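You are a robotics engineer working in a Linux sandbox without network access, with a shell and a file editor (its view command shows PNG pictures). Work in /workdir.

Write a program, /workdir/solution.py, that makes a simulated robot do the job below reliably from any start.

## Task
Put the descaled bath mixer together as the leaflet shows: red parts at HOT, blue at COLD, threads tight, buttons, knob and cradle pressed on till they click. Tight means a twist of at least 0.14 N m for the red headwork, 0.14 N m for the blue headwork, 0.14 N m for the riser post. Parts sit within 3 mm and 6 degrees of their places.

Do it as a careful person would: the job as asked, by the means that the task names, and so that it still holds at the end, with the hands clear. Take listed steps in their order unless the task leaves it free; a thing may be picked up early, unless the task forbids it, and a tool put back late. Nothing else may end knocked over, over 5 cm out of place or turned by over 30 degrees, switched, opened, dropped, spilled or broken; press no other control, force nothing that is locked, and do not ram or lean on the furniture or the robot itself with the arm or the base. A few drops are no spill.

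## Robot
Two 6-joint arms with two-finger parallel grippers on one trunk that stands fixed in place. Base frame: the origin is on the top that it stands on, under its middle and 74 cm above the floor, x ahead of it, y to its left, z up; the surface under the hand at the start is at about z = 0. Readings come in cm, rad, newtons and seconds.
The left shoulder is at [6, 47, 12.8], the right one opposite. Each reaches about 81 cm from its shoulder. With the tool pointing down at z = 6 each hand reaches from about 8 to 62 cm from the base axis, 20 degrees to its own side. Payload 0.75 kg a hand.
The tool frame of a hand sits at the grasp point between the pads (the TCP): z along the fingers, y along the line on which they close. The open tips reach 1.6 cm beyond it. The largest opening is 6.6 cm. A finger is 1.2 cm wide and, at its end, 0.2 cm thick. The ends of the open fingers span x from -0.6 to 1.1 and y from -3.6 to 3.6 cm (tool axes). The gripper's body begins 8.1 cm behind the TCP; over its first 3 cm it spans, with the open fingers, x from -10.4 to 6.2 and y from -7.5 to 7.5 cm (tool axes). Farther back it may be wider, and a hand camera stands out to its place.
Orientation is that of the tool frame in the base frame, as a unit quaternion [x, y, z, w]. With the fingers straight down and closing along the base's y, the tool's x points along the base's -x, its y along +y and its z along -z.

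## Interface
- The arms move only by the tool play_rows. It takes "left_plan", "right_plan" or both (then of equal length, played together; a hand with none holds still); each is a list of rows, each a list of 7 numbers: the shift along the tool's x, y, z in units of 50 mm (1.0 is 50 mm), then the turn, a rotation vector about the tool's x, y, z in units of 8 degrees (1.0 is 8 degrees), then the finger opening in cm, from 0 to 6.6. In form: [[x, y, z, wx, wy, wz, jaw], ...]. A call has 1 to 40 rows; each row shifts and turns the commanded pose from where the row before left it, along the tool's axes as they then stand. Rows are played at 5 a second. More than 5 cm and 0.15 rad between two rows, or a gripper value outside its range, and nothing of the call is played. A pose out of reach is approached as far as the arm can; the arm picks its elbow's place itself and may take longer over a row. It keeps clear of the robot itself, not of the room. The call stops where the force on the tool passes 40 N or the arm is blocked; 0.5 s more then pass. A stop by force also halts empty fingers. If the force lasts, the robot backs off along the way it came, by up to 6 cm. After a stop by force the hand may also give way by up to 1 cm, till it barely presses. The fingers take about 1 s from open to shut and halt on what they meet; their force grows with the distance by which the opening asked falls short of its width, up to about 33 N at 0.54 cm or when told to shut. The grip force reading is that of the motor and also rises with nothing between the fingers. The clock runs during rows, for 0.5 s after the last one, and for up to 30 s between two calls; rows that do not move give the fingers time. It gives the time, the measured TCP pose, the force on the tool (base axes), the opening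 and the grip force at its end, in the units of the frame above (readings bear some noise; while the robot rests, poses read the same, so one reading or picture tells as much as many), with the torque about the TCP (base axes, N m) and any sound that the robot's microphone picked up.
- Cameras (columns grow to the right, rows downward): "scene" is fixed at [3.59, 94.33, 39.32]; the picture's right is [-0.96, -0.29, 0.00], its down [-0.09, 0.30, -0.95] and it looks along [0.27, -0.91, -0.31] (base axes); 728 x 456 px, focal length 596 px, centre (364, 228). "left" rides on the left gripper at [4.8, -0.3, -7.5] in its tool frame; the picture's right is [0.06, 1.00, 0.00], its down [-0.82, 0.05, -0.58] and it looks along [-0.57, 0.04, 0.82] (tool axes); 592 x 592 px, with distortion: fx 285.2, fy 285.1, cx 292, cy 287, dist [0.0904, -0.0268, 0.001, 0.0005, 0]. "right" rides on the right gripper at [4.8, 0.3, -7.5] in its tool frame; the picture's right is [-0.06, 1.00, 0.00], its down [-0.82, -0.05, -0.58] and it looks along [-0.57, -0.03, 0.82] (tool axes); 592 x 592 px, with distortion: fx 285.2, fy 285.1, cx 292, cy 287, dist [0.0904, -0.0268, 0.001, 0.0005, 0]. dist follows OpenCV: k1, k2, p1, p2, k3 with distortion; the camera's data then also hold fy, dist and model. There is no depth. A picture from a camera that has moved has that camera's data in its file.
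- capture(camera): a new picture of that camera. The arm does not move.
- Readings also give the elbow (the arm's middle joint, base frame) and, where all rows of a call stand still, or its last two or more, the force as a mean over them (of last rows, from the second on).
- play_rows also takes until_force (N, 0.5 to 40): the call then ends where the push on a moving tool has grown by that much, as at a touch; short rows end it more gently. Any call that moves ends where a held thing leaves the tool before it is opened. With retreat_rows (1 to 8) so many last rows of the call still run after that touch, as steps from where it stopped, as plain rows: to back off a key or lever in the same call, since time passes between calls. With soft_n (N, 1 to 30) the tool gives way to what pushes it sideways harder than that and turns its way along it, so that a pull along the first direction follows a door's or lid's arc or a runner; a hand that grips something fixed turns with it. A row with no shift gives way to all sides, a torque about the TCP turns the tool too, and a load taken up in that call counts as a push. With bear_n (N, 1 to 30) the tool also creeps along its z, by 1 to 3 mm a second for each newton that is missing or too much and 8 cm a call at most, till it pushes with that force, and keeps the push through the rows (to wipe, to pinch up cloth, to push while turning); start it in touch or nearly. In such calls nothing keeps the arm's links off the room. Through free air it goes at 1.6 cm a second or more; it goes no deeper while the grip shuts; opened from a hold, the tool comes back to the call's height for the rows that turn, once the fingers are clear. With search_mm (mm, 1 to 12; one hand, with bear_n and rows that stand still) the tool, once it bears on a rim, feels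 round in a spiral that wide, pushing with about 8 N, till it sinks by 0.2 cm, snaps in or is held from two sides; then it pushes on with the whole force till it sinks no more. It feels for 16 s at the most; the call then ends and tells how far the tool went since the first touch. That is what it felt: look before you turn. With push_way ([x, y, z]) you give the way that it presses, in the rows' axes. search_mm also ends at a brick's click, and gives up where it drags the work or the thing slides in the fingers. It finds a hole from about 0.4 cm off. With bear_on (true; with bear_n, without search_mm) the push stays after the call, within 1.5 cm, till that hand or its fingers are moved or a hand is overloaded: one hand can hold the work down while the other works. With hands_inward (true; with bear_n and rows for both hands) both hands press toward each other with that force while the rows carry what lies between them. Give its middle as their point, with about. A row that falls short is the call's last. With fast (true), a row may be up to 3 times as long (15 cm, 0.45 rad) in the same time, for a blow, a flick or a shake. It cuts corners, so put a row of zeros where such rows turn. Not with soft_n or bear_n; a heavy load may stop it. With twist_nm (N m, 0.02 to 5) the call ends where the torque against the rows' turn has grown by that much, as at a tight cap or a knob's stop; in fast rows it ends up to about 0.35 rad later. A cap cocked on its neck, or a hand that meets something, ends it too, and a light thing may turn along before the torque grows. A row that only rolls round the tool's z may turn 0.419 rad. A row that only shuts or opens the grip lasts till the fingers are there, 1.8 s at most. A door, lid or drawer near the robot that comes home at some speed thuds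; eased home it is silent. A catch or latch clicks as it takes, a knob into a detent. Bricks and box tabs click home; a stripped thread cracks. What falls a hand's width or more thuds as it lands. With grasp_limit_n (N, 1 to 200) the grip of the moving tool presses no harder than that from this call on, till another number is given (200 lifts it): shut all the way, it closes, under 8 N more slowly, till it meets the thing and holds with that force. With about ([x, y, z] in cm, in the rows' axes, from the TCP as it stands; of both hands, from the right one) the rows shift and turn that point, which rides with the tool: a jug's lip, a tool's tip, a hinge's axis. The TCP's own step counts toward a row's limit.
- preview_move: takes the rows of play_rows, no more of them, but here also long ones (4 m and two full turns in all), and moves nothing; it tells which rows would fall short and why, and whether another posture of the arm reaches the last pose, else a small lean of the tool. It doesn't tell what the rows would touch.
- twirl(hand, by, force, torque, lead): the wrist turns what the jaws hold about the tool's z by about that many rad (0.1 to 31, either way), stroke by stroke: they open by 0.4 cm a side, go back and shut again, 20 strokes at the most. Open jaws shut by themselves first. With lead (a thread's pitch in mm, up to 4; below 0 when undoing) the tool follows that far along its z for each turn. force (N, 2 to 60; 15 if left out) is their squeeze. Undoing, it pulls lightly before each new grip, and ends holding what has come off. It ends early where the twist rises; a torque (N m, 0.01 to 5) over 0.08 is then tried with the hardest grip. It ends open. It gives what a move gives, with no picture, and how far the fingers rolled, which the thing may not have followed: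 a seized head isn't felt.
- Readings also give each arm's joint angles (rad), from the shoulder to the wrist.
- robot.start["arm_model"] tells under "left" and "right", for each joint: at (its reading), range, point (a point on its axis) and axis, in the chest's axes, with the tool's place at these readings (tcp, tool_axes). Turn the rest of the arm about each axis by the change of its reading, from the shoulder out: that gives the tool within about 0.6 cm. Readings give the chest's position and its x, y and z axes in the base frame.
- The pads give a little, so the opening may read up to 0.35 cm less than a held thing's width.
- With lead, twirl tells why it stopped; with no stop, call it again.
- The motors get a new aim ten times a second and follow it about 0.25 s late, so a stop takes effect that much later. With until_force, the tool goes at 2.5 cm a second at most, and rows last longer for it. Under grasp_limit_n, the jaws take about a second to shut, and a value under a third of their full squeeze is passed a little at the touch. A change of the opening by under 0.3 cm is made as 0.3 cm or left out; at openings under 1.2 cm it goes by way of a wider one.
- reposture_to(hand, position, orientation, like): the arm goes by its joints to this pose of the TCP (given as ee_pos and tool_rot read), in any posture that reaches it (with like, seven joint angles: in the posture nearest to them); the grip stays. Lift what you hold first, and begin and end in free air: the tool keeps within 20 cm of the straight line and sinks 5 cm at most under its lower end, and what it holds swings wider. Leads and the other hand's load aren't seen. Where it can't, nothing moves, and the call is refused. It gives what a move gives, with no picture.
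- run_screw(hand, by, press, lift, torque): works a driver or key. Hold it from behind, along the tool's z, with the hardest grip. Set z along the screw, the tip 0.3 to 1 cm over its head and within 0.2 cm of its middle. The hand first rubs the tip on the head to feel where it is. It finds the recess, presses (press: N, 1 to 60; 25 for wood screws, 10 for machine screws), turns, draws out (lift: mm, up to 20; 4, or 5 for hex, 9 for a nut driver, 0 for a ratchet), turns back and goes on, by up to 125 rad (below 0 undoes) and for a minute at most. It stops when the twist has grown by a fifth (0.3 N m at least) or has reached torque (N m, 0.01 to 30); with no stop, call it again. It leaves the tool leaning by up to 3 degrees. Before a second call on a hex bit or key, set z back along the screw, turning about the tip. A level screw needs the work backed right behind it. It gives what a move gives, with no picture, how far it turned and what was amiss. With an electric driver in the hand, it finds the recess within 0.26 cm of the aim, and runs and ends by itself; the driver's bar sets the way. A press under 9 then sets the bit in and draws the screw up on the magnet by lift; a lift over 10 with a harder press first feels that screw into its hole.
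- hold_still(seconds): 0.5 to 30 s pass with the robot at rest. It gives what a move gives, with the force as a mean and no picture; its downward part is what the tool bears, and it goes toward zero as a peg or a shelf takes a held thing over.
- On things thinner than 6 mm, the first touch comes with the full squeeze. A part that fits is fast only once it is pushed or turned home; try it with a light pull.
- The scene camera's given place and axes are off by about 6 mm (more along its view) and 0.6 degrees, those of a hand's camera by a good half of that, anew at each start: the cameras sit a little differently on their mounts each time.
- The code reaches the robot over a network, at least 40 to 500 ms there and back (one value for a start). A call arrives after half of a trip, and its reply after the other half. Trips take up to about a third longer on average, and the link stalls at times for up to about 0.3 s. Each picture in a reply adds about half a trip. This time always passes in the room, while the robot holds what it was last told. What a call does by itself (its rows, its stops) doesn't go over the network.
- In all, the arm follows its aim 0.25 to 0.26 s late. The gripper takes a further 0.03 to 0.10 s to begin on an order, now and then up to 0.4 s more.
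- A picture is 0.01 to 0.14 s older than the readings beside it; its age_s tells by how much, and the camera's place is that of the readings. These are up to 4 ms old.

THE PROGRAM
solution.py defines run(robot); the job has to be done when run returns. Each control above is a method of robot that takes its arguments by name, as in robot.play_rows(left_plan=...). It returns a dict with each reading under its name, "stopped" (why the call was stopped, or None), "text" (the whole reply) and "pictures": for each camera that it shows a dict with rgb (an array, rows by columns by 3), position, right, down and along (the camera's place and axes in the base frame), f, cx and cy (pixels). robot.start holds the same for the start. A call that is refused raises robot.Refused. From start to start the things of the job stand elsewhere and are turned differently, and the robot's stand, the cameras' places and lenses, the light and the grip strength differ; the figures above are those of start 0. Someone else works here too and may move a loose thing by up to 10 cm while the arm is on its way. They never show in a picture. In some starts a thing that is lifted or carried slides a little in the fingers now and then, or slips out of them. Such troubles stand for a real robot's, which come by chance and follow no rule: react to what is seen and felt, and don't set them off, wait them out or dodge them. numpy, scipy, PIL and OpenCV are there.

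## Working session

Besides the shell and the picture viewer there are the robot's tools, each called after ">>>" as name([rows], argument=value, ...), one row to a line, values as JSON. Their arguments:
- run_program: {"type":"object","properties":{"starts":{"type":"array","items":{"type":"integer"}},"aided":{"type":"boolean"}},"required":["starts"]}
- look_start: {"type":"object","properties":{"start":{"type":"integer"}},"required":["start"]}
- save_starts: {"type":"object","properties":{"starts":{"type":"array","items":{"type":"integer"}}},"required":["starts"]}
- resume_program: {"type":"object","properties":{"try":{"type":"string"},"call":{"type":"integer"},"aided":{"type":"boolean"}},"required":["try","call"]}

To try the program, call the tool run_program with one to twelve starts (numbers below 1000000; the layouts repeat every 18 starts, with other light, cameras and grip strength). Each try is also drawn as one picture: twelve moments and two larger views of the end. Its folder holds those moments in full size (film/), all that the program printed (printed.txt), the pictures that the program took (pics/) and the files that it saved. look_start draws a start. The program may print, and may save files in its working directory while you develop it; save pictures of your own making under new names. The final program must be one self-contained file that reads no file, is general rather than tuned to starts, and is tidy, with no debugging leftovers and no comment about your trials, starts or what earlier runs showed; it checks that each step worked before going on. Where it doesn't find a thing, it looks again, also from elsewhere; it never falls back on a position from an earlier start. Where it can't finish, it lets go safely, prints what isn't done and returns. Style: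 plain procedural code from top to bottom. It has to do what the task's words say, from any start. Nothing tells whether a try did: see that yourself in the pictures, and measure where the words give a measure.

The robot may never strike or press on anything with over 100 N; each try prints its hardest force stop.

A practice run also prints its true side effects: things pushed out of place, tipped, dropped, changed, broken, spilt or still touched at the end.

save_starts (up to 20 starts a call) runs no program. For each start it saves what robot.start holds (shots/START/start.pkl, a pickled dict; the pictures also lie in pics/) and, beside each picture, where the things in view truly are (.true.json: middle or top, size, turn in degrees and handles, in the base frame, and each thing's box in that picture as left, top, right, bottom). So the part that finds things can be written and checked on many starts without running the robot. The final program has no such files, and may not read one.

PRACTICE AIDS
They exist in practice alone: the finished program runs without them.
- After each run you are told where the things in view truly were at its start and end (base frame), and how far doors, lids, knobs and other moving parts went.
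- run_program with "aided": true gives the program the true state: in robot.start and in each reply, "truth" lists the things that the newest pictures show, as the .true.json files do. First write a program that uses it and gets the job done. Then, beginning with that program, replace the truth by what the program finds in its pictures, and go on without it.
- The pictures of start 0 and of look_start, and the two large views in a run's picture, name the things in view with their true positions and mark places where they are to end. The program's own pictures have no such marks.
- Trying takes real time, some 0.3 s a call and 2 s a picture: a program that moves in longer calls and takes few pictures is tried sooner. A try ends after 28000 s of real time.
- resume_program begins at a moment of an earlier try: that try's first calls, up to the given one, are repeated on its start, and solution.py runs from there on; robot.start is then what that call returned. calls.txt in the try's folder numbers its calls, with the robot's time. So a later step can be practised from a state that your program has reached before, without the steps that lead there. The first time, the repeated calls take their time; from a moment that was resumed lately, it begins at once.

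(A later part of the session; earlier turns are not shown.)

```bash
cd /workdir && cat src/p7_plan.py
```

```text
# ---------------------------------------------------------------- planning
# A grip is the pose of the tool in the frame of the part that it holds.
# A goal is a place on the mixer or a pose on the table.

PAD = vec(0.25, 0, 0.8)
TIP = vec(0.33, 0, 1.6)
BACK_OFF = vec(-1.5, 0, -2.5)

# The ways to hold each part: a point between the pads, the part's axis there, its width, the tool's turns round
# that axis (first, step), the least and the most that the tool may lean to it, and how much less good that hold is.
HOLDS = {
    "piston": [(z * UP, UP, 1.6, (0, 15), (0, 110), 0) for z in (2.5, 2.9)],
    "jumper": [(z * UP, UP, 0.6, (0, 15), (0, 130), 0) for z in (2.0, 2.6)]
    + [(0.3 * UP, UP, 1.8, (0, 15), (40, 130), 0.5), (vec(-0.1, 0, 1.4), EYE[1], 3.1, (166, 180), (70, 110), 3)],
    "headwork": [(1.5 * UP, UP, 2.8, (0, 30), (0, 110), 0), (1.8 * UP, UP, 2.8, (0, 30), (0, 110), 0),
                 (3.1 * UP, UP, 1.84, (0, 15), (0, 90), 1), (4.4 * UP, UP, 0.8, (0, 15), (0, 110), 2)],
    "shroud": [(1.3 * UP, UP, 4.0, (0, 15), (0, 180), 0)],
    "handle": [(1.5 * UP, UP, 2.2, (45, 90), (0, 20), 0)]
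    + [(rot_z(k * np.pi / 2) @ vec(1.9, 0, 1.2), rot_z(k * np.pi / 2)[:, 0], 0.9, (0, 180), (30, 150), 5) for k in range(4)],
    "knob": [(1.4 * UP, UP, 2.1, (0, 15), (0, 180), 0)],
    "button": [(z * UP, UP, 2.1, (0, 15), (0, 180), 0) for z in (0.8, 1.1)],
    "riser": [(z * UP, UP, 1.4, (0, 15), (0, 110), 0) for z in (4.4, 6.0)],
    "cradle": [(1.3 * UP, UP, 1.8, (0, 180), (0, 40), 0), (0.8 * UP, UP, 1.8, (0, 30), (50, 180), 1.5)],
    "handset": [(vec(-0.8, 0, 0), EYE[0], 2.2, (0, 10), (50, 130), 0)]}


def box_points(low, high, step):
    axes = [np.linspace(a, b, int((b - a) / step + 0.99) + 1) for a, b in zip(low, high)]
    return np.stack(np.meshgrid(*axes), -1).reshape(-1, 3)


FINGER = np.vstack([box_points((np.interp(back, (-1.6, 7), (-0.16, -3.2)), np.interp(back, (-1.6, 7), (0, 0.8)), -back),
                               (np.interp(back, (-1.6, 7), (0.83, 2.9)), np.interp(back, (-1.6, 4.4), (0.15, 2.7)), -back),
                               1.3 + 0.3 * back)
                    for back in (-1.6, -1.2, -0.7, -0.1, 0.7, 1.7, 3, 4.4, 6.5)])
PALM = np.vstack([box_points((-4, -7.5, -11.5), (3, 7.5, -8.1), 3.5), box_points((-11.5, -2.2, -13.5), (-5.5, 2.2, -8.3), 3),
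                  box_points((4, -1, -10), (6.2, 1, -7.3), 3), box_points((-3.5, -3.5, -23), (3.5, 3.5, -15), 4)])



def cheapest(options):
    return min(options, key=lambda option: option["cost"], default={"cost": np.inf})


def mixer():
    return next(thing for thing in THINGS if thing["kind"] == "mixer")


def all_but(thing):
    return [other for other in THINGS if other is not thing]


def seat_of(goal, spin=0.0):
    if "pose" in goal:
        return goal["pose"][0], goal["pose"][1] @ rot_z(spin)
    return carry(mixer()["pose"], goal["place"]), levelled(mixer()["pose"][1]) @ rot_z(spin)


def spins_of(kind, goal):
    """The turns about its own axis in which a part may be brought to a goal."""
    count = 24 if goal.get("how") == "screw" else KINDS[kind][1] or 24
    return np.linspace(0, 2 * np.pi, count, endpoint=False)


@lru_cache
def hand_points(opening):
    """Points on the hand, and the distance that each should keep."""
    points = np.vstack([on_finger(FINGER, -1, opening), on_finger(FINGER, 1, opening), PALM])
    return points, np.interp(-points[:, 2], (-1.6, 0, 8), (0.5, 0.6, 2.0))


def backed_off(pose, distance):
    """A tool pose moved as nearly upward as it can be without a finger coming nearer to what lies between them."""
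    return shifted(pose, distance * unit(UP - pose[1][:, 1] * pose[1][2, 1]))


def room(poses, points, margins, tree):
    """For each pose, the least share of its margin that a point keeps from the things and the ground."""
    placed = np.array([carry(pose, points) for pose in poses])
    height = placed[..., 2] - ground_height(placed, 0.2)
    distance = tree.query(placed, distance_upper_bound=np.max(margins))[0]
    return np.minimum((np.minimum(distance, 0.35 + np.minimum(height, 3 * height)) / margins).min(1), 1)


def crowding(poses, opening, tree):
    """The cost of how near the hand comes to things at these poses."""
    share = room(poses, *hand_points(opening), tree).min()
    return 6 * (1 - share) + 20 * max(0, 0.55 - share) if share > 0.3 else np.inf


def body_room(hand, q):
    """How far the hand keeps from the robot's mast and from the upper link and the foot of its own arm."""
    shoulder, points = ARM[hand]["shoulder"], carry(forward(hand, q), hand_points(5.0)[0])
    rods = np.array([6 * UP, vec(-15, 0, 39), 30 * (rot_z(q[0]) @ rot_y(q[1]))[:, 2]])
    offsets = points[:, None] - np.array([0 * UP, 6 * UP, shoulder])
    shares = np.clip((offsets * rods).sum(-1) / (rods ** 2).sum(-1), 0, 1)
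    from_foot = np.maximum(norm((points - shoulder)[:, :2]) - 11.2, points[:, 2] - 8.6)
    return min((norm(offsets - shares[..., None] * rods) - vec(4.2, 2.5, 5)).min(), from_foot.min())


def strain(hand, pose):
    """How awkward a tool pose is for the arm; infinite where it cannot be held."""
    arm, q = ARM[hand], joints_for(hand, pose)
    if q is None:
        return np.inf
    bend = q[2] - np.arctan2(arm["upper"][0], arm["upper"][2])
    spare = np.r_[q - arm["low"], arm["high"] - q, q[4] - 0.25, bend - 0.25].min()
    apart = body_room(hand, q) if spare > 0.06 else 0
    if apart < 0.6:
        return np.inf
    return 0.02 / spare + 3 * max(0, 0.7 - bend) + 2 * max(0, 0.7 - q[4]) + 0.03 * abs(q[[3, 5]]).sum() + max(0, 2.5 - apart)


def effort(hand, poses):
    """The cost of working at the first of these tool poses by way of the others; what was tried before costs more."""
    position, R = poses[0]
    again = sum(norm(position - at[0]) < 2.5 and np.trace(R.T @ at[1]) > 2.7 for at in JOB["tried"])
    return max(strain(hand, pose) for pose in poses) + 0.8 * angle(R[:, 2], -UP) + 1.5 * again


def grips_of(kind):
    """Yields each grip of a part, with its cost and a key that is the same for grips that differ only by their turn."""
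    for number, (point, axis, width, (first, step), (least, most), cost) in enumerate(HOLDS[kind.split()[-1]]):
        leans = [lean for lean in range(-170, 190, 10) if least <= abs(lean) <= most]
        for shallow, lean, turn in product((0, 0.35), leans, range(first, 360, step)):
            R = swing(UP, axis) @ rot_z(np.radians(turn)) @ rot_y(np.radians(lean)) @ DOWN
            yield {"grip": (point - R @ (PAD + shallow * UP), R), "point": point, "axis": axis, "width": width,
                   "key": (number, shallow, lean), "cost": cost + 3 * shallow}


def alike_poses(thing):
    """The thing's pose, with a round one's y axis level; a piston also the other way round."""
    position, R = thing["pose"]
    if KINDS[thing["kind"]][1] == 0:
        R = rot_z(np.arctan2(R[1, 2], R[0, 2])) @ rot_y(angle(R[:, 2], UP))
    if thing["kind"] == "piston":
        return [(position, R), chain((position, R), (3.2 * UP, rot_y(np.pi)))]
    return [(position, R)]


def pick_options(thing, things):
    """All ways to take a thing where it lies among these things, the best first."""
    tree, options = solid(things), []
    for pose, option in product(alike_poses(thing), grips_of(thing["kind"])):
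        at = chain(pose, option["grip"])
        if at[1][2, 2] > -0.6 or abs(at[1][2, 1]) > 0.72:
            continue
        close, hover = [at, backed_off(at, 1.5)], backed_off(at, 5)
        efforts = {hand: effort(hand, [at, hover]) for hand in HANDS if strain(hand, at) < np.inf}
        if not efforts:
            continue
        cost, spare = crowding(close, option["width"] + 1.5, tree), 1.5
        if cost > 2:
            cost, spare = min((cost, spare), (1.5 + crowding(close, option["width"] + 0.9, tree), 0.9))
        if cost < np.inf:
            cost = max(cost, crowding([hover], OPEN, tree)) + option["cost"] + 1.5 * abs(at[1][2, 1])
            options += [dict(option, cost=cost + efforts[hand], hand=hand, at=at, spare=spare) for hand in efforts]
    return sorted([option for option in options if option["cost"] < np.inf], key=lambda option: option["cost"])


def release_height(goal, spin, grip, width):
    """How far above its seat a part has to be let go, for the fingers to stay over the ground or the mouth of a bore."""
    if goal["how"] not in ("drop", "lay"):
        return 0.0
    points = hand_points(width)[0]
    tips = carry(grip, points[points[:, 2] > -1]) @ seat_of(goal, spin)[1][2]
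    return max(goal["mouth"] + 0.4 - tips.min(), 0)


def put_cost(option, goal, spin, tree, limit=np.inf):
    at = chain(seat_of(goal, spin), option["grip"])
    if carry(at, -10 * UP)[2] < 4 or at[1][2, 2] > 0.4 or abs(at[1][2, 1]) > 0.8:
        return np.inf
    release = release_height(goal, spin, option["grip"], option["width"])
    poses = [shifted(at, release * UP), shifted(at, (goal["clear"] + 0.9) * UP)]
    cost = effort(option["hand"], poses) + release if release < max(goal["mouth"] - 0.4, 0.5) else np.inf
    if cost >= limit:
        return np.inf
    return cost + max(crowding(poses, option["width"] + 1.0, tree), crowding([backed_off(at, 3.5)], OPEN, tree))


def direct_plan(thing, goal, options, limit=np.inf):
    """The best of these ways to hold a thing for bringing it to a goal, with the spin that it has there."""
    tree, spins, known, best = solid(all_but(thing)), spins_of(thing["kind"], goal), set(), {"cost": np.inf}
    for option in options:
        if option["cost"] < limit and (len(spins) <= 6 or (option["hand"], option["key"]) not in known):
            known.add((option["hand"], option["key"]))
            for spin in spins:
                cost = option["cost"] + put_cost(option, goal, spin, tree, limit - option["cost"])
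                if cost < limit:
                    best, limit = dict(option, cost=cost, goal=goal, spin=spin), cost
    return best


def free_spots(thing):
    """Level places with room round them, first those that both hands reach."""
    grid = np.mgrid[14:44:2, -40:41:2, 0:1].reshape(3, -1).T * 1.0
    reach = min(norm(thing["shape"]["centres"][:, :2]).max() + 2.5, 11)
    flat = ground_height(grid, reach - 1.5) == ground_height(grid, 1.5 - reach)
    grid[:, 2] = ground_height(grid)
    others = solid(all_but(thing))
    clear = np.min([others.query(grid + z * UP)[0] for z in (1, 4, 7)], 0)
    far = np.max([norm(grid - ARM[hand]["shoulder"]) for hand in HANDS], 0) - 1.5 * np.minimum(clear, 7)
    spots = []
    for k in np.argsort(far):
        if flat[k] and clear[k] > reach and grid[k, 2] < BOARD_TOP and all(norm(grid[k] - spot) > 7 for spot in spots):
            spots.append(grid[k])
    return spots


def tipping_tilt(shape):
    """The tilt, in degrees, up to which a shape that is let go falls back onto its foot."""
    foot = shape["centres"][shape["centres"][:, 2] < 0.1]
    return np.degrees(np.arctan2(np.ptp(foot[:, 1]) / 2, abs(np.average(shape["centres"][:, 2], weights=shape["areas"]))))


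def relay_plan(thing, goal, options):
    """A way to set a thing down so that it can then be brought to its goal, or at least lies more nearly upright."""
    (shape, repeats, rests), best = KINDS[thing["kind"]], {"cost": np.inf}
    ways = [(0, 0)] + [(tilt, 0) for tilt in (15, 30) if repeats == 0 and tilt < 0.75 * tipping_tilt(shape)]
    ways += [(tilt, tilt) for tilt in rests if 70 < tilt < 110][:1] + [(tilt, None) for tilt in (25, 50, 75)]
    for (tilt, rest), spot in product(ways, free_spots(thing)[:6]):
        if best["cost"] < (np.inf if rest is None else 7 + rest / 10):
            break
        for yaw in np.arange(0, 6.2 / (1 if tilt else repeats or 8), np.pi / 4):
            laid, lying = [(spot + resting_origin(shape, R), R) for R in (rot_z(yaw) @ rot_x(np.radians(a or 0)) for a in (tilt, rest))]
            first = direct_plan(thing, {"pose": laid, "how": "lay", "clear": 0.3, "mouth": spot[2] - laid[0][2] - 0.1}, options,
                                best["cost"] - 1)
            if first["cost"] < best["cost"] - 1:
                there, then = dict(thing, pose=lying), 0 if goal is None else 20
                if goal and rest is not None:
                    then = min(then, direct_plan(thing, goal, pick_options(there, all_but(thing) + [there]))["cost"])
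                best = cheapest([best, dict(first, cost=first["cost"] + then + 1)])
    return best


def best_plan(thing, goal, options):
    plan = direct_plan(thing, goal, options) if goal else {"cost": np.inf}
    return cheapest([plan, relay_plan(thing, goal, options)]) if plan["cost"] > 5 and options else plan


def clearing_plan(thing, goal):
    """A way to move a loose neighbour that keeps the hand from a thing."""
    loose = [other for other in all_but(thing) if other["kind"].split()[-1] in HOLDS]
    apart = [cKDTree(points_of(other)).query(points_of(thing))[0].min() for other in loose]
    for other in [loose[k] for k in np.argsort(apart)[:3] if apart[k] < 8]:
        if best_plan(thing, goal, pick_options(thing, all_but(other)))["cost"] < 12:
            plan = best_plan(other, None, pick_options(other, THINGS))
            if plan["cost"] < 8:
                return dict(plan, thing=other)
    return {"cost": np.inf}


def plan_fetch(things, goal):
    """Which thing to take up next and how, on the way to having one of these at the goal."""
    options = [pick_options(thing, THINGS) for thing in things]
    plan = cheapest(dict(direct_plan(thing, goal, ways), thing=thing) for thing, ways in zip(things, options))
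    if plan["cost"] > 5:
        plan = cheapest(dict(best_plan(thing, goal, ways), thing=thing) for thing, ways in zip(things, options))
    if plan["cost"] > 13:
        plan = cheapest([plan] + [clearing_plan(thing, goal) for thing in things])
    return plan


def lifted(hand, q, steps):
    """Joint readings with the hand raised by some steps: from the shoulder, or up and outward where it is near that."""
    pose = forward(hand, q)
    out = (pose[0] - ARM[hand]["shoulder"]) * vec(1, 1, 0)
    moved_out = solve(hand, shifted(pose, steps * 2.5 * (UP + unit(out)))) if norm(out) < 28 else None
    return q - vec(0, 0.08 * steps, 0, 0, 0, 0) if moved_out is None or abs(moved_out - q).max() > 1.2 else moved_out


def travel(hand, pose, jaw=None):
    """Takes the tool to a pose, lifting the arm as far as the way needs."""
    arm, start, goal = ARM[hand], ARM[hand]["q"], joints_for(hand, pose)
    if goal is None:
        raise Setback("a pose is out of reach")
    points, margins = hand_points(arm["opening"] if jaw is None else jaw)
    if arm["held"]:
        load = carry(inverse(arm["grip"]), arm["held"]["shape"]["centres"][::12])
        points, margins = np.vstack([points, load]), np.r_[margins, np.full(len(load), 0.6)]
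    tree, ends, best = solid(all_but(arm["held"])), (tool(hand)[0], pose[0]), {"cost": np.inf}
    for up, down in sorted(product(range(7), range(7)), key=sum):
        corners = [start, lifted(hand, start, up), lifted(hand, goal, down), goal]
        legs = [joint_line(hand, a, b) for a, b in zip(corners, corners[1:])]
        path = np.array([start] + sum(legs, []))
        path = np.vstack([path[1:-1], (path[1:] + path[:-1]) / 2])
        poses = [true_tool(hand, q, arm["play"]) for q in path]
        away = np.array([min(norm(on[0] - end) for end in ends) for on in poses])
        share = room(poses, points, margins + np.minimum(0.3 * away, 1.5)[:, None], tree)[away > 1]
        share = min(share.min(initial=1), min(body_room(hand, q) / min(1 + far, 3) for q, far in zip(path, away)))
        best = cheapest([best, {"cost": 0.03 * (up + down) + 4 * (1 - share), "legs": legs}])
        if best["cost"] <= 0.03 * (up + down + 1):
            break
    dbg("travel", hand, best["cost"], level=1 if best["cost"] > 1.5 else 2)  #DEV
    follow(hand, sum([leg + leg[-1:] for leg in best["legs"] if abs(leg[-1] - start).max() > 1e-6], []) or [goal], jaw)


def park(hand):
    """Takes a hand to its own side, out of the other's way."""
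    pose = vec(22, 46 * np.sign(ARM[hand]["shoulder"][1]), 24), DOWN
    if abs(joints_for(hand, pose) - ARM[hand]["q"]).max() < 0.2:
        return
    if THINGS:
        travel(hand, pose)
    else:
        follow(hand, joint_line(hand, ARM[hand]["q"], joints_for(hand, pose)))


def work_with(hand):
    park(HANDS[1 - HANDS.index(hand)])
```

```bash
cd /workdir && cat src/p1_arm.py src/p2_motion.py
```

```text
"""Puts the bath mixer together with two arms and their hand cameras.

Lengths are in cm and angles in rad.  A pose is a pair (position, rotation matrix).
"""
from functools import lru_cache
from itertools import product

import cv2
import numpy as np
from scipy.linalg import block_diag
from scipy.spatial import cKDTree
from scipy.spatial.transform import Rotation

HANDS = ("left", "right")
OPEN = 6.6
UP = np.array([0.0, 0.0, 1.0])
EYE = np.eye(3)
DOWN = np.diag([-1.0, 1.0, -1.0])
ORIGIN = (np.zeros(3), EYE)
ARM = {hand: {} for hand in HANDS}
JOB = {"level": ORIGIN, "tried": [], "clicks": 0, "searches": 0}


class Setback(Exception):
    """Something did not go as planned; the step goes on from how things then stand."""


# ---------------------------------------------------------------- geometry

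def vec(*values):
    return np.array(values, float)


def norm(v):
    return np.linalg.norm(v, axis=-1)


def unit(v):
    return v / np.maximum(norm(v), 1e-12)[..., None]


def rot_x(a):
    c, s = np.cos(a), np.sin(a)
    return np.array([[1, 0, 0], [0, c, -s], [0, s, c]])


def rot_y(a):
    c, s = np.cos(a), np.sin(a)
    return np.array([[c, 0, s], [0, 1, 0], [-s, 0, c]])


def rot_z(a):
    c, s = np.cos(a), np.sin(a)
    return np.array([[c, -s, 0], [s, c, 0], [0, 0, 1]])


def rot(v):
    return cv2.Rodrigues(np.array(v, float))[0]


def rotvec(R):
    return Rotation.from_matrix(R).as_rotvec()


def swing(a, b):
    """The shortest rotation that takes direction a to direction b."""
    axis = np.cross(a, b)
    if norm(axis) < 1e-9:
        return EYE if a @ b > 0 else rot(np.pi * unit(np.cross(a, vec(0.6, 0.7, 0.4))))
    return rot(unit(axis) * np.arctan2(norm(axis), a @ b))


def levelled(R):
    return swing(R[:, 2], UP) @ R


def angle(a, b):
    return np.arctan2(norm(np.cross(a, b)), a @ b)


def chain(a, b):
    return a[0] + a[1] @ b[0], a[1] @ b[1]


def inverse(a):
    return -a[1].T @ a[0], a[1].T


def carry(pose, points):
    return points @ pose[1].T + pose[0]


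def local(pose, points):
    return (points - pose[0]) @ pose[1]


def shifted(pose, by):
    return pose[0] + by, pose[1]


def nudged(pose, step):
    return pose[0] + step[:3], rot(step[3:]) @ pose[1]


def gap(a, b):
    """The shift and the turn that lead from pose b to pose a."""
    return np.r_[a[0] - b[0], rotvec(a[1] @ b[1].T)]


def lever(r):
    """Maps a shift and a turn about some point to those about a point r away from it."""
    A = np.eye(6)
    A[:3, 3:] = np.cross(EYE, r).T
    return A


# ---------------------------------------------------------------- the arms' kinematics

def read_arm_model(start):
    for hand in HANDS:
        model = start["arm_model"][hand]
        used = [j for j in range(7) if any(model["axis"][j])]
        frame, points, signs = ORIGIN, [], []
        for j, way in zip(used, (2, 1, 1, 2, 1, 2)):
            point, axis = vec(*model["point"][j]), unit(vec(*model["axis"][j]))
            points.append(carry(frame, point))
            signs.append(np.sign(frame[1][way] @ axis))
            back = rot(-axis * model["at"][j])
            frame = chain(frame, (point - back @ point, back))
        limits = np.array(model["range"])[used]
        ARM[hand].update(
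            shoulder=vec(*start["chest position"]) + points[1], upper=(points[2] - points[1]) * vec(1, 0, 1),
            fore=norm(points[4] - points[2]), hand=norm(carry(frame, vec(*model["tcp"])) - points[4]),
            used=used, signs=vec(*signs), low=limits[:, 0], high=limits[:, 1],
            cal=np.zeros(24), play=np.zeros(6), finger_shift=np.zeros(3))


def links(hand, q):
    """The tool's pose, and each joint's axis and a point on it."""
    arm = ARM[hand]
    waist = rot_z(q[0])
    elbow = arm["shoulder"] + waist @ rot_y(q[1]) @ arm["upper"]
    fore = waist @ rot_y(q[1] + q[2]) @ rot_z(q[3])
    wrist = elbow + arm["fore"] * fore[:, 2]
    R = fore @ rot_y(q[4]) @ rot_z(q[5])
    axes = np.array([UP, waist[:, 1], waist[:, 1], fore[:, 2], fore[:, 1], R[:, 2]])
    points = np.array([arm["shoulder"], arm["shoulder"], elbow, wrist, wrist, wrist])
    return (wrist + arm["hand"] * R[:, 2], R), axes, points


def forward(hand, q):
    return links(hand, q)[0]


def jacobian(hand, q, point=None):
    pose, axes, points = links(hand, q)
    return np.vstack([np.cross(axes, (pose[0] if point is None else point) - points).T, axes.T])


def solve(hand, pose):
    """The joint angles for a tool pose, elbow up; None when it is too far."""
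    arm = ARM[hand]
    w = pose[0] - arm["hand"] * pose[1][:, 2] - arm["shoulder"]
    upper, fore = norm(arm["upper"]), arm["fore"]
    c = (w @ w - upper ** 2 - fore ** 2) / (2 * upper * fore)
    if abs(c) > 1:
        return None
    bend, crank = np.arccos(c), np.arctan2(arm["upper"][0], arm["upper"][2])
    waist = np.arctan2(w[1], w[0])
    lift = np.arctan2(np.hypot(w[0], w[1]), w[2]) - np.arctan2(fore * np.sin(bend), upper + fore * c)
    M = (rot_z(waist) @ rot_y(lift + bend)).T @ pose[1]
    return vec(waist, lift - crank, bend + crank, np.arctan2(M[1, 2], M[0, 2]),
               np.arccos(np.clip(M[2, 2], -1, 1)), np.arctan2(M[2, 1], -M[2, 0]))


def weight_torques(hand, q):
    """Roughly what the arm's own weight loads each joint with, in N m."""
    pose, axes, points = links(hand, q)
    spots = np.array([0.3 * points[1] + 0.7 * points[2], 0.65 * points[2] + 0.35 * points[3],
                      0.15 * points[2] + 0.85 * points[3], carry(pose, vec(0, 0, -15)), carry(pose, vec(-1, 0, -10))])
    kilos = np.triu(np.ones((6, 5)), -1) * vec(0.8, 0.3, 0.4, 0.1, 0.6)
    moments = kilos @ spots - kilos.sum(1)[:, None] * points
    return 0.0981 * (moments[:, 0] * axes[:, 1] - moments[:, 1] * axes[:, 0])


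def joint_error(hand, q, play):
    """How far the joints truly are from their readings: offset, sag under weight, and backlash."""
    cal = ARM[hand]["cal"]
    return cal[:6] + cal[6:12] * weight_torques(hand, q) + cal[12:18] * play


def true_tool(hand, q, play):
    return chain(JOB["level"], forward(hand, q + joint_error(hand, q, play)))


def camera_mount(hand):
    arm = ARM[hand]
    return nudged(arm["mount"], arm["cal"][18:])


# ---------------------------------------------------------------- moving the arms
# The joints are soft and have friction: a joint only follows once its command is a band's width
# ahead of it.  "lag" is how far each command is ahead, and every move makes up for it.

STIFFNESS = vec(43, 265, 227, 10.4, 37, 10.4)


def friction(hand, q):
    """The middle and the half width of the band by which each command may lead its joint."""
    load = weight_torques(hand, q)
    return (vec(0, -2.9 * load[1], 0, 22 * load[3], 5 * load[4], 0) / 1000,
            vec(1.7, 8.5 + 1.7 * abs(load[1]), 5.5, 1.8, 3.0, 3.5) / 1000)


def take_readings(reply):
    for hand in HANDS:
        arm = ARM[hand]
        q = solve(hand, read_pose(hand, reply))
        joints = vec(*reply[hand + "_joint angles"])[arm["used"]] * arm["signs"]
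        q = joints if q is None or abs(q - joints).max() > 0.02 else q
        arm["play"] = np.clip(arm["play"] + (q - arm.get("q", q)) / 0.003, -1, 1)
        arm.update(q=q, opening=reply[hand + "_opening"], force=vec(*reply[hand + "_ft_force"]),
                   torque=vec(*reply[hand + "_torque"]))
    JOB["clicks"] += any(sound in str(reply.get("heard")) for sound in ("snap", "click"))
    reply.get("heard") and dbg("HEARD", reply["heard"])  #DEV


def tool(hand):
    """Where the tool truly is."""
    return true_tool(hand, ARM[hand]["q"], ARM[hand]["play"])


def joints_for(hand, pose):
    """The joint readings at which the tool truly is at this pose."""
    q = solve(hand, chain(inverse(JOB["level"]), pose))
    if q is None:
        return None
    return q - joint_error(hand, q - ARM[hand]["cal"][:6], ARM[hand]["play"])


def send(hand, aims, jaw=None, **options):
    """Plays a row for each commanded set of joint angles."""
    arm = ARM[hand]
    arm["jaw"] = arm["jaw"] if jaw is None else float(np.clip(jaw, 0, OPEN))
    last = commanded(hand)
    pose, rows = forward(hand, last), []
    for aim in aims:
        whole = gap(forward(hand, aim), pose)
        count = int(max(norm(whole[:3]) / 4.0, norm(whole[3:]) / 0.125)) + 1
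        if abs(aim - last)[:5].max() < 1e-9:
            count = int(abs(aim - last)[5] / 0.3) + 1
        for k in range(1, count + 1):
            new = forward(hand, last + (aim - last) * k / count)
            step = chain(inverse(pose), new)
            rows.append([*map(float, np.r_[step[0] / 5, np.degrees(rotvec(step[1])) / 8]), arm["jaw"]])
            pose = new
        last = aim
    for k in range(0, len(rows), 40):
        try:
            reply = JOB["robot"].play_rows(**{hand + "_plan": rows[k:k + 40]}, **options)
        except JOB["robot"].Refused as refusal:
            raise Setback(f"a move was refused: {refusal}")
        take_readings(reply)
        arm["lag"] = np.zeros(6) if reply["stopped"] else last - arm["q"] - friction(hand, arm["q"])[0]
        reply["stopped"] and dbg("stopped", reply["stopped"])  #DEV
        if reply["stopped"] and options:
            return False
        if reply["stopped"] or arm["held"] and arm["opening"] < arm["squeezed"] / 2:
            raise Setback(reply["stopped"] or "the part slipped out")
    return True


def follow(hand, path, jaw=None, rest=1, free=True):
    """Takes the joints through a list of readings, making up for their friction."""
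    arm = ARM[hand]
    at, aims = arm["q"].copy(), []
    side = np.clip(arm["lag"] / friction(hand, at)[1], -1, 1)
    moved = np.zeros(6, bool)
    for q in path:
        moves = abs(q - at) > 0.0006
        side, at, moved = np.where(moves, np.sign(q - at), side), np.where(moves, q, at), moved | moves
        middle, band = friction(hand, at)
        aims.append(at + middle + side * band)
    start = arm["q"]
    send(hand, aims + aims[-1:] * rest, jaw)
    dbg("follow", hand, np.round(1000 * (arm["q"] - start)), np.round(1000 * (arm["q"] - at), 1), level=2)  #DEV
    if free:
        went = moved & (abs(arm["q"] - start) > 0.0012) | (abs(arm["lag"]) > band) & (abs(arm["lag"]) < band + 0.02)
        arm["lag"] = np.where(went, np.where(moved, side, np.sign(arm["lag"])) * band, arm["lag"])


def joint_line(hand, start, end):
    count = 1
    while True:
        path = [start + (end - start) * k / count for k in range(count + 1)]
        poses = [forward(hand, q) for q in path]
        steps = np.array([gap(a, b) for a, b in zip(poses, poses[1:])])
        over = max(norm(steps[:, :3]).max() / 3.2, norm(steps[:, 3:]).max() / 0.11)
        if over <= 1:
            return path[1:]
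        count = max(count + 1, int(count * over))


def straight_line(hand, start, end, step=1.5):
    """Joint readings along a straight line between two true poses; None where it leaves the arm's reach."""
    whole = gap(end, start)
    count = int(max(norm(whole[:3]) / step, norm(whole[3:]) / 0.08)) + 1
    path = [joints_for(hand, nudged(start, whole * k / count)) for k in range(1, count + 1)]
    return None if any(q is None for q in path) else path


def commanded(hand):
    return ARM[hand]["q"] + friction(hand, ARM[hand]["q"])[0] + ARM[hand]["lag"]


def slide(hand, pose, step=1.0, **manner):
    """Moves the tool straight to a pose; tells by how much it misses it."""
    path = straight_line(hand, tool(hand), pose, step)
    if path is None:
        raise Setback("a pose is out of reach")
    follow(hand, path, **manner)
    return tool(hand)[0] - pose[0]


def rise(hand, height):
    """Lifts the tool straight up, or from the shoulder where the arm does not reach that far."""
    q = ARM[hand]["q"]
    for straight in (height, height / 2, height / 4, 0):
        pose = shifted(tool(hand), straight * UP) if ARM[hand]["held"] else backed_off(tool(hand), straight)
        if strain(hand, pose) < np.inf or not straight:
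            path = straight_line(hand, tool(hand), pose) or [q]
            swung = joint_line(hand, path[-1], path[-1] - vec(0, (height - straight) / 45, 0, 0, 0, 0))
            return follow(hand, path + swung)


def push(hand, force, point):
    """Leans on what the tool touches at a point, by leading the joints as far as that force bends them."""
    q = ARM[hand]["q"]
    middle, band = friction(hand, q)
    torques = jacobian(hand, q, point + forward(hand, q)[0] - tool(hand)[0])[:3].T @ force / 100
    start, end = commanded(hand), q + middle + torques / STIFFNESS + band / 2 * np.tanh(torques / STIFFNESS / band)
    send(hand, [start + (end - start) * min(k / 4, 1) for k in range(1, 7)])


def relax(hand):
    """Takes the load off what the tool touches."""
    send(hand, [commanded(hand) - ARM[hand]["lag"]])


def set_jaw(hand, opening):
    send(hand, [commanded(hand)] * 2, opening)


def look(hand):
    reply = JOB["robot"].capture(camera=hand)
    view = make_view(hand, reply["pictures"][hand], ARM[hand]["opening"])
    stash("view", tag="look" if THINGS else "survey", hand=hand, q=view["q"], play=view["play"], jaw=view["jaw"], grip=ARM[hand].get("grip"), held=ARM[hand]["held"] and ARM[hand]["held"]["kind"], things=[(t["kind"], t["pose"]) for t in THINGS], cal={h: ARM[h]["cal"] for h in HANDS}, level=JOB["level"])  #DEV
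    return view


def begin(robot):
    JOB["robot"] = robot
    read_arm_model(robot.start)
    take_readings(robot.start)
    for hand in HANDS:
        read_camera(hand, robot.start)
        ARM[hand].update(lag=np.zeros(6), jaw=min(OPEN, ARM[hand]["opening"]), held=None)


def camera_at(hand, place, yaw, lean=0.0, side=0.0):
    """The tool pose with the camera at a place, looking toward yaw, leaning up and sideways."""
    R = rot_z(yaw) @ rot_y(-lean) @ rot_x(side) @ DOWN
    return place - R @ ARM[hand]["mount"][0], R
```

```bash
cd /workdir && cat src/p8_see.py && cat m_dev.py m_exp.py build.py lg.sh
```

```text
# ---------------------------------------------------------------- keeping track of things

def set_on_ground(thing):
    """Lets a thing that is seen at the ground touch it; tells whether it stands upright there, and makes that exact."""
    position, R = thing["pose"]
    floor = ground_height(position) * (thing["kind"] not in SLABS)
    if angle(R[:, 2], UP) < 0.1 and abs(position[2] - floor) < 0.25:
        thing["pose"] = np.r_[position[:2], floor], levelled(R)
        return True
    corners = carry(thing["pose"], thing["shape"]["quads"][:, 0])
    least, most = [(corners[:, 2] - ground_height(corners, margin)).min() for margin in (0.3, -0.3)]
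    if thing["kind"] not in SLABS and least < 0.35 and most > -0.5:
        thing["pose"] = shifted(thing["pose"], -np.clip(0, least, most) * UP)
    return False


def spread_about(pose, point, spread):
    """The covariance of a pose that shifts and turns by about this much round a point."""
    A = lever(pose[0] - point)
    return A @ np.diag(np.square(spread)) @ A.T


def near(thing, distance):
    """The other things that come this close to one."""
    middle = middle_of(thing)
    return [other for other in all_but(thing) if other["kind"] in KINDS and norm(points_of(other) - middle).min() < distance]


def held_pose(hand):
    return chain(tool(hand), inverse(ARM[hand]["grip"]))


def sight_held(hand, view):
    """Fits the held part to a picture, in the tool's frame, and blanks it out there."""
    arm = ARM[hand]
    inside = dict(view, clear=clear_pixels(view), camera=camera_mount(hand))
    pose = inverse(arm["grip"])
    seen = settle(dict(arm["held"], pose=pose), [inside], spread_about(pose, PAD, (0.12, 0.03, 0.1, 0.015, 0.06, 0.05)),
                  (0.36, 0.15, 0.08))
    if seen["match"] < 0.52:
        for shift, turn in product(((0, 0, 0), (0, 0, 0.7), (0.6, 0, 0), (-0.6, 0, 0)), (0, -0.3, 0.3)):
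            slid = chain((PAD + shift - rot_y(turn) @ PAD, rot_y(turn)), pose)
            spread = spread_about(slid, PAD, (0.25, 0.03, 0.25, 0.03, 0.15, 0.08))
            other = settle(dict(arm["held"], pose=slid), [inside], spread, (0.6, 0.3, 0.15, 0.08))
            seen = dict(other, match=other["match"] - 0.07) if other["match"] - 0.07 > seen["match"] else seen
    dbg("held", gap(seen["pose"], pose) * vec(10, 10, 10, 57, 57, 57), np.array(seen["detail"]))  #DEV
    show(inside, seen, "held")  #DEV
    arm["grip"] = inverse(seen["pose"])
    view["clear"] = inside["clear"] & (draw(inside, seen["shape"], seen["pose"])[0] == 0)


def sight_mixer(view, anew=True):
    """Fits the mixer to a picture; where it is not about where it was, it is looked for."""
    thing = mixer()
    view, before = behind(view, near(thing, 12)), thing["pose"]
    prior = (before[0] * vec(1, 1, 0), levelled(before[1])) if anew else before
    ahead = carry(view["camera"], 12 * UP)
    spread = spread_about(prior, ahead, vec(0.25, 0.25, 0.12, 0.004, 0.004, 0.01) * (1 if anew else 0.4))
    pose, edges = fit(thing["shape"], prior, [view], spread, (0.5, 0.2, 0.08) if anew else (0.25, 0.12, 0.08), shake=0.005)
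    if edges < 0.5:
        spread = spread_about(prior, ahead, (1, 1, 0.12, 0.004, 0.004, 0.08))
        wide = fit(thing["shape"], prior, [view], spread, (1.5, 0.8, 0.4, 0.2, 0.08), shake=0.005)
        pose, edges = wide if wide[1] > edges + 0.05 else (pose, edges)
    dbg("mixer", gap(pose, before) * vec(10, 10, 10, 57, 57, 57), edges)  #DEV
    show(view, dict(thing, pose=pose), "mixer")  #DEV
    if edges < (0.33 if thing.pop("just found", False) else 0.42):
        thing["lost"] = True
        raise Setback("the mixer is not where it was")
    thing["pose"] = pose


def sight_part(thing, view, guesses, spread):
    """Fits a loose part to a picture from each of these poses; where none suits, it is looked for."""
    view = behind(view, near(thing, 6))
    seen = likeliest(settle(dict(thing, pose=pose), [view], spread, (1.6 * spread[0], 0.2, 0.1)) for pose in guesses)
    dbg("part", thing["kind"], gap(seen["pose"], guesses[0]) * vec(10, 10, 10, 57, 57, 57), np.array(seen["detail"]))  #DEV
    show(view, seen, "part")  #DEV
    if seen["match"] < (0.3 if thing.pop("just found", False) else 0.42):
        thing["lost"] = True
        raise Setback(f"the {thing['kind']} is not where it was")
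    thing["pose"] = seen["pose"]


def sight_loose(thing, view):
    tilt = 0.01 if set_on_ground(thing) else 0.06
    sight_part(thing, view, [thing["pose"]], [0.3, 0.3, 0.08, tilt, tilt, 0.1])


def look_from(hand, choices):
    """Takes a picture from the first of each list of tool poses that the arm reaches with room to spare."""
    work_with(hand)
    views, tree, held = [], solid(all_but(ARM[hand]["held"])), ARM[hand]["held"]
    for poses in choices:
        for lift, pose in product((0, 4, 8, -3), poses):
            pose = shifted(pose, lift * UP)
            if strain(hand, pose) < np.inf and crowding([pose, shifted(pose, (-9 if held else -3) * UP)], OPEN, tree) < 0.1:
                travel(hand, pose, None if held else OPEN)
                views.append(look(hand))
                if held:
                    sight_held(hand, views[-1])
                break
    return views


def free_hands():
    """The hands that can look round: the one that holds a part, or else both."""
    return [hand for hand in HANDS if ARM[hand]["held"]] or HANDS


def look_round(spot):
    hand = min(free_hands(), key=lambda hand: norm(spot - ARM[hand]["shoulder"]))
    way = spot - ARM[hand]["shoulder"]
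    return look_from(hand, [[camera_at(hand, spot * vec(1, 1, 0) + rot_z(yaw) @ vec(-back, 0, 27), yaw, lean)
                             for back, lean in ((9, 0), (16, 0.25), (23, 0.5), (2, -0.2))]
                            for yaw in np.arctan2(way[1], way[0]) + np.radians((-75, -25, 25, 75))])


def look_all_over():
    """Pictures of the whole table, from other places each time."""
    JOB["searches"] += 1
    shift = rot_z(2.4 * JOB["searches"]) @ vec(4, 0, -2)
    return [view for hand in free_hands() for view in look_from(hand, [[shifted(pose, shift)] for pose in survey_poses(hand)])]


def find_again(thing):
    """Looks for a thing round where it was last known, then all over the table."""
    kind, spot = thing["kind"], middle_of(thing)
    views = look_round(spot)
    hidden = [behind(view, near(thing, 6)) for view in views]
    tilt, drops = (0.01, [0]) if kind == "mixer" else (0.25, np.arange(0, min(spot[2], 4), 0.7))
    manner = hidden, [0.6] * 3 + [tilt, tilt, 0.2], (0.7, 0.35, 0.15)
    seen = likeliest(settle(dict(thing, pose=shifted(thing["pose"], -drop * UP)), *manner) for drop in drops)
    dbg("AGAIN", kind, len(views), seen["pose"][0] - thing["pose"][0], np.array(seen["detail"]))  #DEV
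    THINGS[:] = all_but(thing)
    reach = (14 if seen["match"] < 0.52 else 3) + norm(points_of(thing) - spot).max()
    if views and not find([kind], views, spot[:2] - reach, spot[:2] + reach, 0.48):
        seen = likeliest([seen, THINGS.pop()])
    if seen["match"] < 0.42 and not find([kind], views + look_all_over(), *TABLE):
        seen = THINGS.pop()
    dbg("FOUND", kind, middle_of(seen), np.degrees(angle(seen["pose"][1][:, 2], UP)), seen["match"])  #DEV
    if seen["match"] >= 0.42 or kind == "mixer":
        thing.update({"pose": seen["pose"], "lost": seen["match"] < 0.42, "just found": True})
        set_on_ground(thing)
        THINGS.append(thing)


def survey():
    """Calibrates the arms and finds the things on the table; tells whether the mixer is among them."""
    views = []
    for shift in (vec(0, 0, 0), vec(-3, 2, 2)):
        for hand in HANDS:
            work_with(hand)
            for pose in survey_poses(hand):
                follow(hand, joint_line(hand, ARM[hand]["q"], solve(hand, shifted(pose, shift))), OPEN, rest=0)
                views.append(look(hand))
        support = calibrate(views)
        dbg("support", support)  #DEV
        for hand in HANDS:
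            learn_table_colour(hand, [view for view in views if view["hand"] == hand])
        THINGS.clear()
        if np.median(support) > 30 and not find(SLABS, views, *TABLE):
            break
    if not any(thing["kind"] == "mixer" for thing in THINGS):
        return False
    level_world(views)
    find_leaflet()
    foot = joined(lathe([(10.5, 0, BLACK), (9, 7, BLACK), (5, 8, BLACK), (5, 17, BLACK), (0, 17)], ORIGIN, circle(48), 1))
    THINGS.extend({"kind": "arm", "shape": foot, "pose": (ARM[hand]["shoulder"] * vec(1, 1, 0), EYE)} for hand in HANDS)
    missing = find([step["kind"] for step in STEPS], views, *TABLE)
    dbg("missing", missing)  #DEV
    if missing:
        find(missing, views + look_all_over(), *TABLE)
    for thing in THINGS:
        set_on_ground(thing)
    return True

NAMES={'mixer':'bath mixer body','jumper':'washer jumper','shroud':'bell shroud','piston':'diverter piston','handle':'cross handle','handset':'shower handset','red button':'red index button','blue button':'blue index button','knob':'diverter knob','riser':'riser post','cradle':'handset cradle'}
def show(v,thing,tag):
    u=project(v,local(v['camera'],points_of(thing)))[0]; c=(u.min(0)+u.max(0))/2; h=np.ptp(u,axis=0).max()*0.75+10
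    if tag=='mixer' or h>230: c,h=vec(290,230),230
    s=180/h; M=np.array([[s,0,180-s*c[0]],[0,s,180-s*c[1]]]); im=cv2.warpAffine(v['rgb'][:,:,::-1].copy(),M,(360,360),flags=cv2.INTER_CUBIC)
    for p in outline_points(v,thing['shape'],thing['pose'])[1]@M[:,:2].T+M[:,2]: cv2.circle(im,tuple(np.int32(p*16).tolist()),12,(0,255,0),-1,cv2.LINE_AA,4)
    cv2.imwrite('s%04d_%s.jpg'%(LAST['n'],tag),im)
def tell(hand,thing,tag):
    """true place of the thing on the mixer"""
    if not LAST['truth']: return
    if hand: look(hand)
    T=LAST['truth']; m=[t for t in T if t['name']=='bath mixer body']
    if m: LAST['m']=m[0]
    if 'm' not in LAST: return
    m=LAST['m']; R=rot_z(np.radians(m['yaw'])); M=(vec(*m['centre'])*vec(1,1,0)+R@vec(0,2.3,0),R)
    p=held_pose(hand)[0] if hand and ARM[hand]['held'] else thing['pose'][0]
    c=[t for t in T if t['name']==NAMES.get(thing['kind'],thing['kind'])]
    if not c: return dbg('TRUE',tag,'unseen')
    t=min(c,key=lambda t:norm(vec(*t['centre'])-p)); q=thing['shape']['quads'].reshape(-1,3); mid=(q.min(0)+q.max(0))/2
    dbg('TRUE',tag,thing['kind'],local(M,vec(*t['centre']))-mid,'tilt',t['tilt'],'yaw',(t['yaw']-m['yaw']+180)%360-180,'mixer',m['centre'],m['yaw'])
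RESUME=__RESUME__
def snapshot(goal):
    A={h:{k:v for k,v in ARM[h].items() if k not in('maps','inside')} for h in HANDS}
    T=[dict(t) for t in THINGS]; ids={id(t):n for t,n in zip(THINGS,T)}
    for t in T:
        if t['kind'] in KINDS and t['kind']!='mixer': t['shape']=None
    for h in HANDS:
        if A[h]['held']: A[h]['held']=ids[id(A[h]['held'])]
        if 'plan' in A[h]: A[h]['plan']={k:(True if k=='thing' else v) for k,v in A[h]['plan'].items()}
    pickle.dump((A,T,{k:v for k,v in JOB.items() if k not in('robot','cloud')},[s is goal for s in STEPS].index(True),LAST.get('m')),open('state%04d.pkl'%LAST['n'],'wb'))
def resume(todo):
    A,T,J,k,m=pickle.load(open(RESUME,'rb'))
    for h in HANDS: ARM[h].update(A[h])
    for t in T: t['shape']=t['shape'] or KINDS[t['kind']][0]
    THINGS[:]=T; JOB.update(J); del todo[:k]
    if m: LAST['m']=m
    return True
def EXP(*a): pass

NAMES={'mixer':'bath mixer body','jumper':'washer jumper','shroud':'bell shroud','piston':'diverter piston','handle':'cross handle','handset':'shower handset','red button':'red index button','blue button':'blue index button','knob':'diverter knob','riser':'riser post','cradle':'handset cradle'}
def show(v,thing,tag):
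    u=project(v,local(v['camera'],points_of(thing)))[0]; c=(u.min(0)+u.max(0))/2; h=np.ptp(u,axis=0).max()*0.75+10
    if tag=='mixer' or h>230: c,h=vec(290,230),230
    s=180/h; M=np.array([[s,0,180-s*c[0]],[0,s,180-s*c[1]]]); im=cv2.warpAffine(v['rgb'][:,:,::-1].copy(),M,(360,360),flags=cv2.INTER_CUBIC)
    for p in outline_points(v,thing['shape'],thing['pose'])[1]@M[:,:2].T+M[:,2]: cv2.circle(im,tuple(np.int32(p*16).tolist()),12,(0,255,0),-1,cv2.LINE_AA,4)
    cv2.imwrite('s%04d_%s.jpg'%(LAST['n'],tag),im)
def tell(hand,thing,tag):
    """true place of the thing on the mixer"""
    if not LAST['truth']: return
    if hand: look(hand)
    T=LAST['truth']; m=[t for t in T if t['name']=='bath mixer body']
    if m: LAST['m']=m[0]
    if 'm' not in LAST: return
    m=LAST['m']; R=rot_z(np.radians(m['yaw'])); M=(vec(*m['centre'])*vec(1,1,0)+R@vec(0,2.3,0),R)
    p=held_pose(hand)[0] if hand and ARM[hand]['held'] else thing['pose'][0]
    c=[t for t in T if t['name']==NAMES.get(thing['kind'],thing['kind'])]
    if not c: return dbg('TRUE',tag,'unseen')
    t=min(c,key=lambda t:norm(vec(*t['centre'])-p)); q=thing['shape']['quads'].reshape(-1,3); mid=(q.min(0)+q.max(0))/2
    dbg('TRUE',tag,thing['kind'],local(M,vec(*t['centre']))-mid,'tilt',t['tilt'],'yaw',(t['yaw']-m['yaw']+180)%360-180,'mixer',m['centre'],m['yaw'])
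RESUME=__RESUME__
def snapshot(goal):
    A={h:{k:v for k,v in ARM[h].items() if k not in('maps','inside')} for h in HANDS}
    T=[dict(t) for t in THINGS]; ids={id(t):n for t,n in zip(THINGS,T)}
    for t in T:
        if t['kind'] in KINDS and t['kind']!='mixer': t['shape']=None
    for h in HANDS:
        if A[h]['held']: A[h]['held']=ids[id(A[h]['held'])]
        if 'plan' in A[h]: A[h]['plan']={k:(True if k=='thing' else v) for k,v in A[h]['plan'].items()}
    pickle.dump((A,T,{k:v for k,v in JOB.items() if k not in('robot','cloud')},[s is goal for s in STEPS].index(True),LAST.get('m')),open('state%04d.pkl'%LAST['n'],'wb'))
def resume(todo):
    A,T,J,k,m=pickle.load(open(RESUME,'rb'))
    for h in HANDS: ARM[h].update(A[h])
    for t in T: t['shape']=t['shape'] or KINDS[t['kind']][0]
    THINGS[:]=T; JOB.update(J); del todo[:k]
    if m: LAST['m']=m
    return True
def EXP(*a): pass
S=int(os.getcwd().split('start')[-1])
STEPS[:]=[STEPS[12],STEPS[3]] if S%2 else [STEPS[12]]
def ramp(hand,tag,n,top,step=0.03):
    out=[]; q0=ARM[hand]['q'][5]; o=ARM[hand]['opening']
    for k in range(n):
        roll(hand,step); out.append(round(100*twist(hand)))
        if abs(out[-1])>100*top or abs(ARM[hand]['q'][5])>3: break
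    dbg('EXP',tag,'open',o,ARM[hand]['opening'],'turned',ARM[hand]['q'][5]-q0,out)
def EXP(hand,thing,goal,at,twists):
    arm=ARM[hand]
    if twists[-1]<0.15: return
    if goal['kind']=='riser':
        dbg('EXP post',twists[-1]); ramp(hand,'post undo',8,1,-0.015); ramp(hand,'post redo',12,.3)
        set_jaw(hand,5.0); roll(hand,-1.5-arm['q'][5]); R=tool(hand)[1]; base=seat_of(goal)[0]-0.5*UP
        for tip in (1.8,1.3,1.0,0.7,0.4):
            m=slide(hand,(base+(tip+1.6)*UP,R),step=0.3,free=False); dbg('EXP tip',tip,10*m,arm['force'])
            if m[2]>0.25: break
        relax(hand); set_jaw(hand,0); dbg('EXP z',tool(hand)[0]-base-1.6*UP,arm['force']); look(hand)
        ramp(hand,'nut',30,0.8); dbg('EXP z',tool(hand)[0]-base-1.6*UP,arm['force']); set_jaw(hand,5); slide(hand,(base+5.5*UP,tool(hand)[1]))
    else:
        ramp(hand,'hex undo',14,1,-0.02); ramp(hand,'hex',50,1.0)
    twists.append(1)
_clear=clear_hands
def clear_hands():
    _clear(); hand='left'; travel(hand,(vec(14,24,12),rot_z(0.3)@DOWN))
    for jaw in (6.6,2.7,0):
        set_jaw(hand,jaw); out=[]
        for yaw in (0.295,0.295-1.57):
            pose=forward(hand,commanded(hand)); rows=[]; rs=np.arange(22,8,-0.5)
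            for r in rs:
                new=(vec(6,47,2)+r*rot_z(0.295)@vec(0,-1,0),rot_z(yaw)@DOWN); step=chain(inverse(pose),new); pose=new
                rows.append([*map(float,np.r_[step[0]/5,np.degrees(rotvec(step[1]))/8]),jaw])
            t=JOB['robot'].r.preview_move(left_plan=rows)['text']; out.append(rs[int(t.split('(row ')[1].split(':')[0])-1] if '(row ' in t else t)
        dbg('EXP jaw',jaw,out)
"""build.py [main.py]  -> dev solution.py ; build.py final -> clean solution.py"""
import sys,glob,re,os
src=''.join(open(f).read() for f in sorted(glob.glob('/workdir/src/p*.py')))
if sys.argv[1:]==['final']:
    out=''.join(l for l in src.splitlines(True) if not l.rstrip().endswith('#DEV'))
else:
    main=open(sys.argv[1]).read().replace('__RESUME__',repr(os.path.abspath(sys.argv[2]) if len(sys.argv)>2 else None))
    out=("import os,sys\nos.environ['OMP_NUM_THREADS']=os.environ['OPENBLAS_NUM_THREADS']='1'\nsys.path.insert(0,'/workdir')\nfrom devhook import *\n"+src+'\ncv2.setNumThreads(1)\n'+main+
         "\n_run=run\ndef run(robot):\n    try: _run(Wrap(robot))\n    finally: dbg('END wall',round(time.time()-T0),'cpu',round(time.process_time()))\n")
compile(out,'solution.py','exec'); open('/workdir/solution.py','w').write(out); print('built',len(out.splitlines()),'lines')
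#!/bin/bash
# lg.sh RUN [pattern]  -> filtered log
grep -v "^  " runs/$1/dbg.txt | sed -E 's/ \/ (left|right) joints allow a turn about the tool.s z of: \[[^]]*\]//; s/(left|right) joints allow a turn about the tool.s z of: \[[^]]*\]( \/ )?//' | grep -v "SAYS $" | grep -E "${2:-.}" | cut -c1-${3:-220}
```

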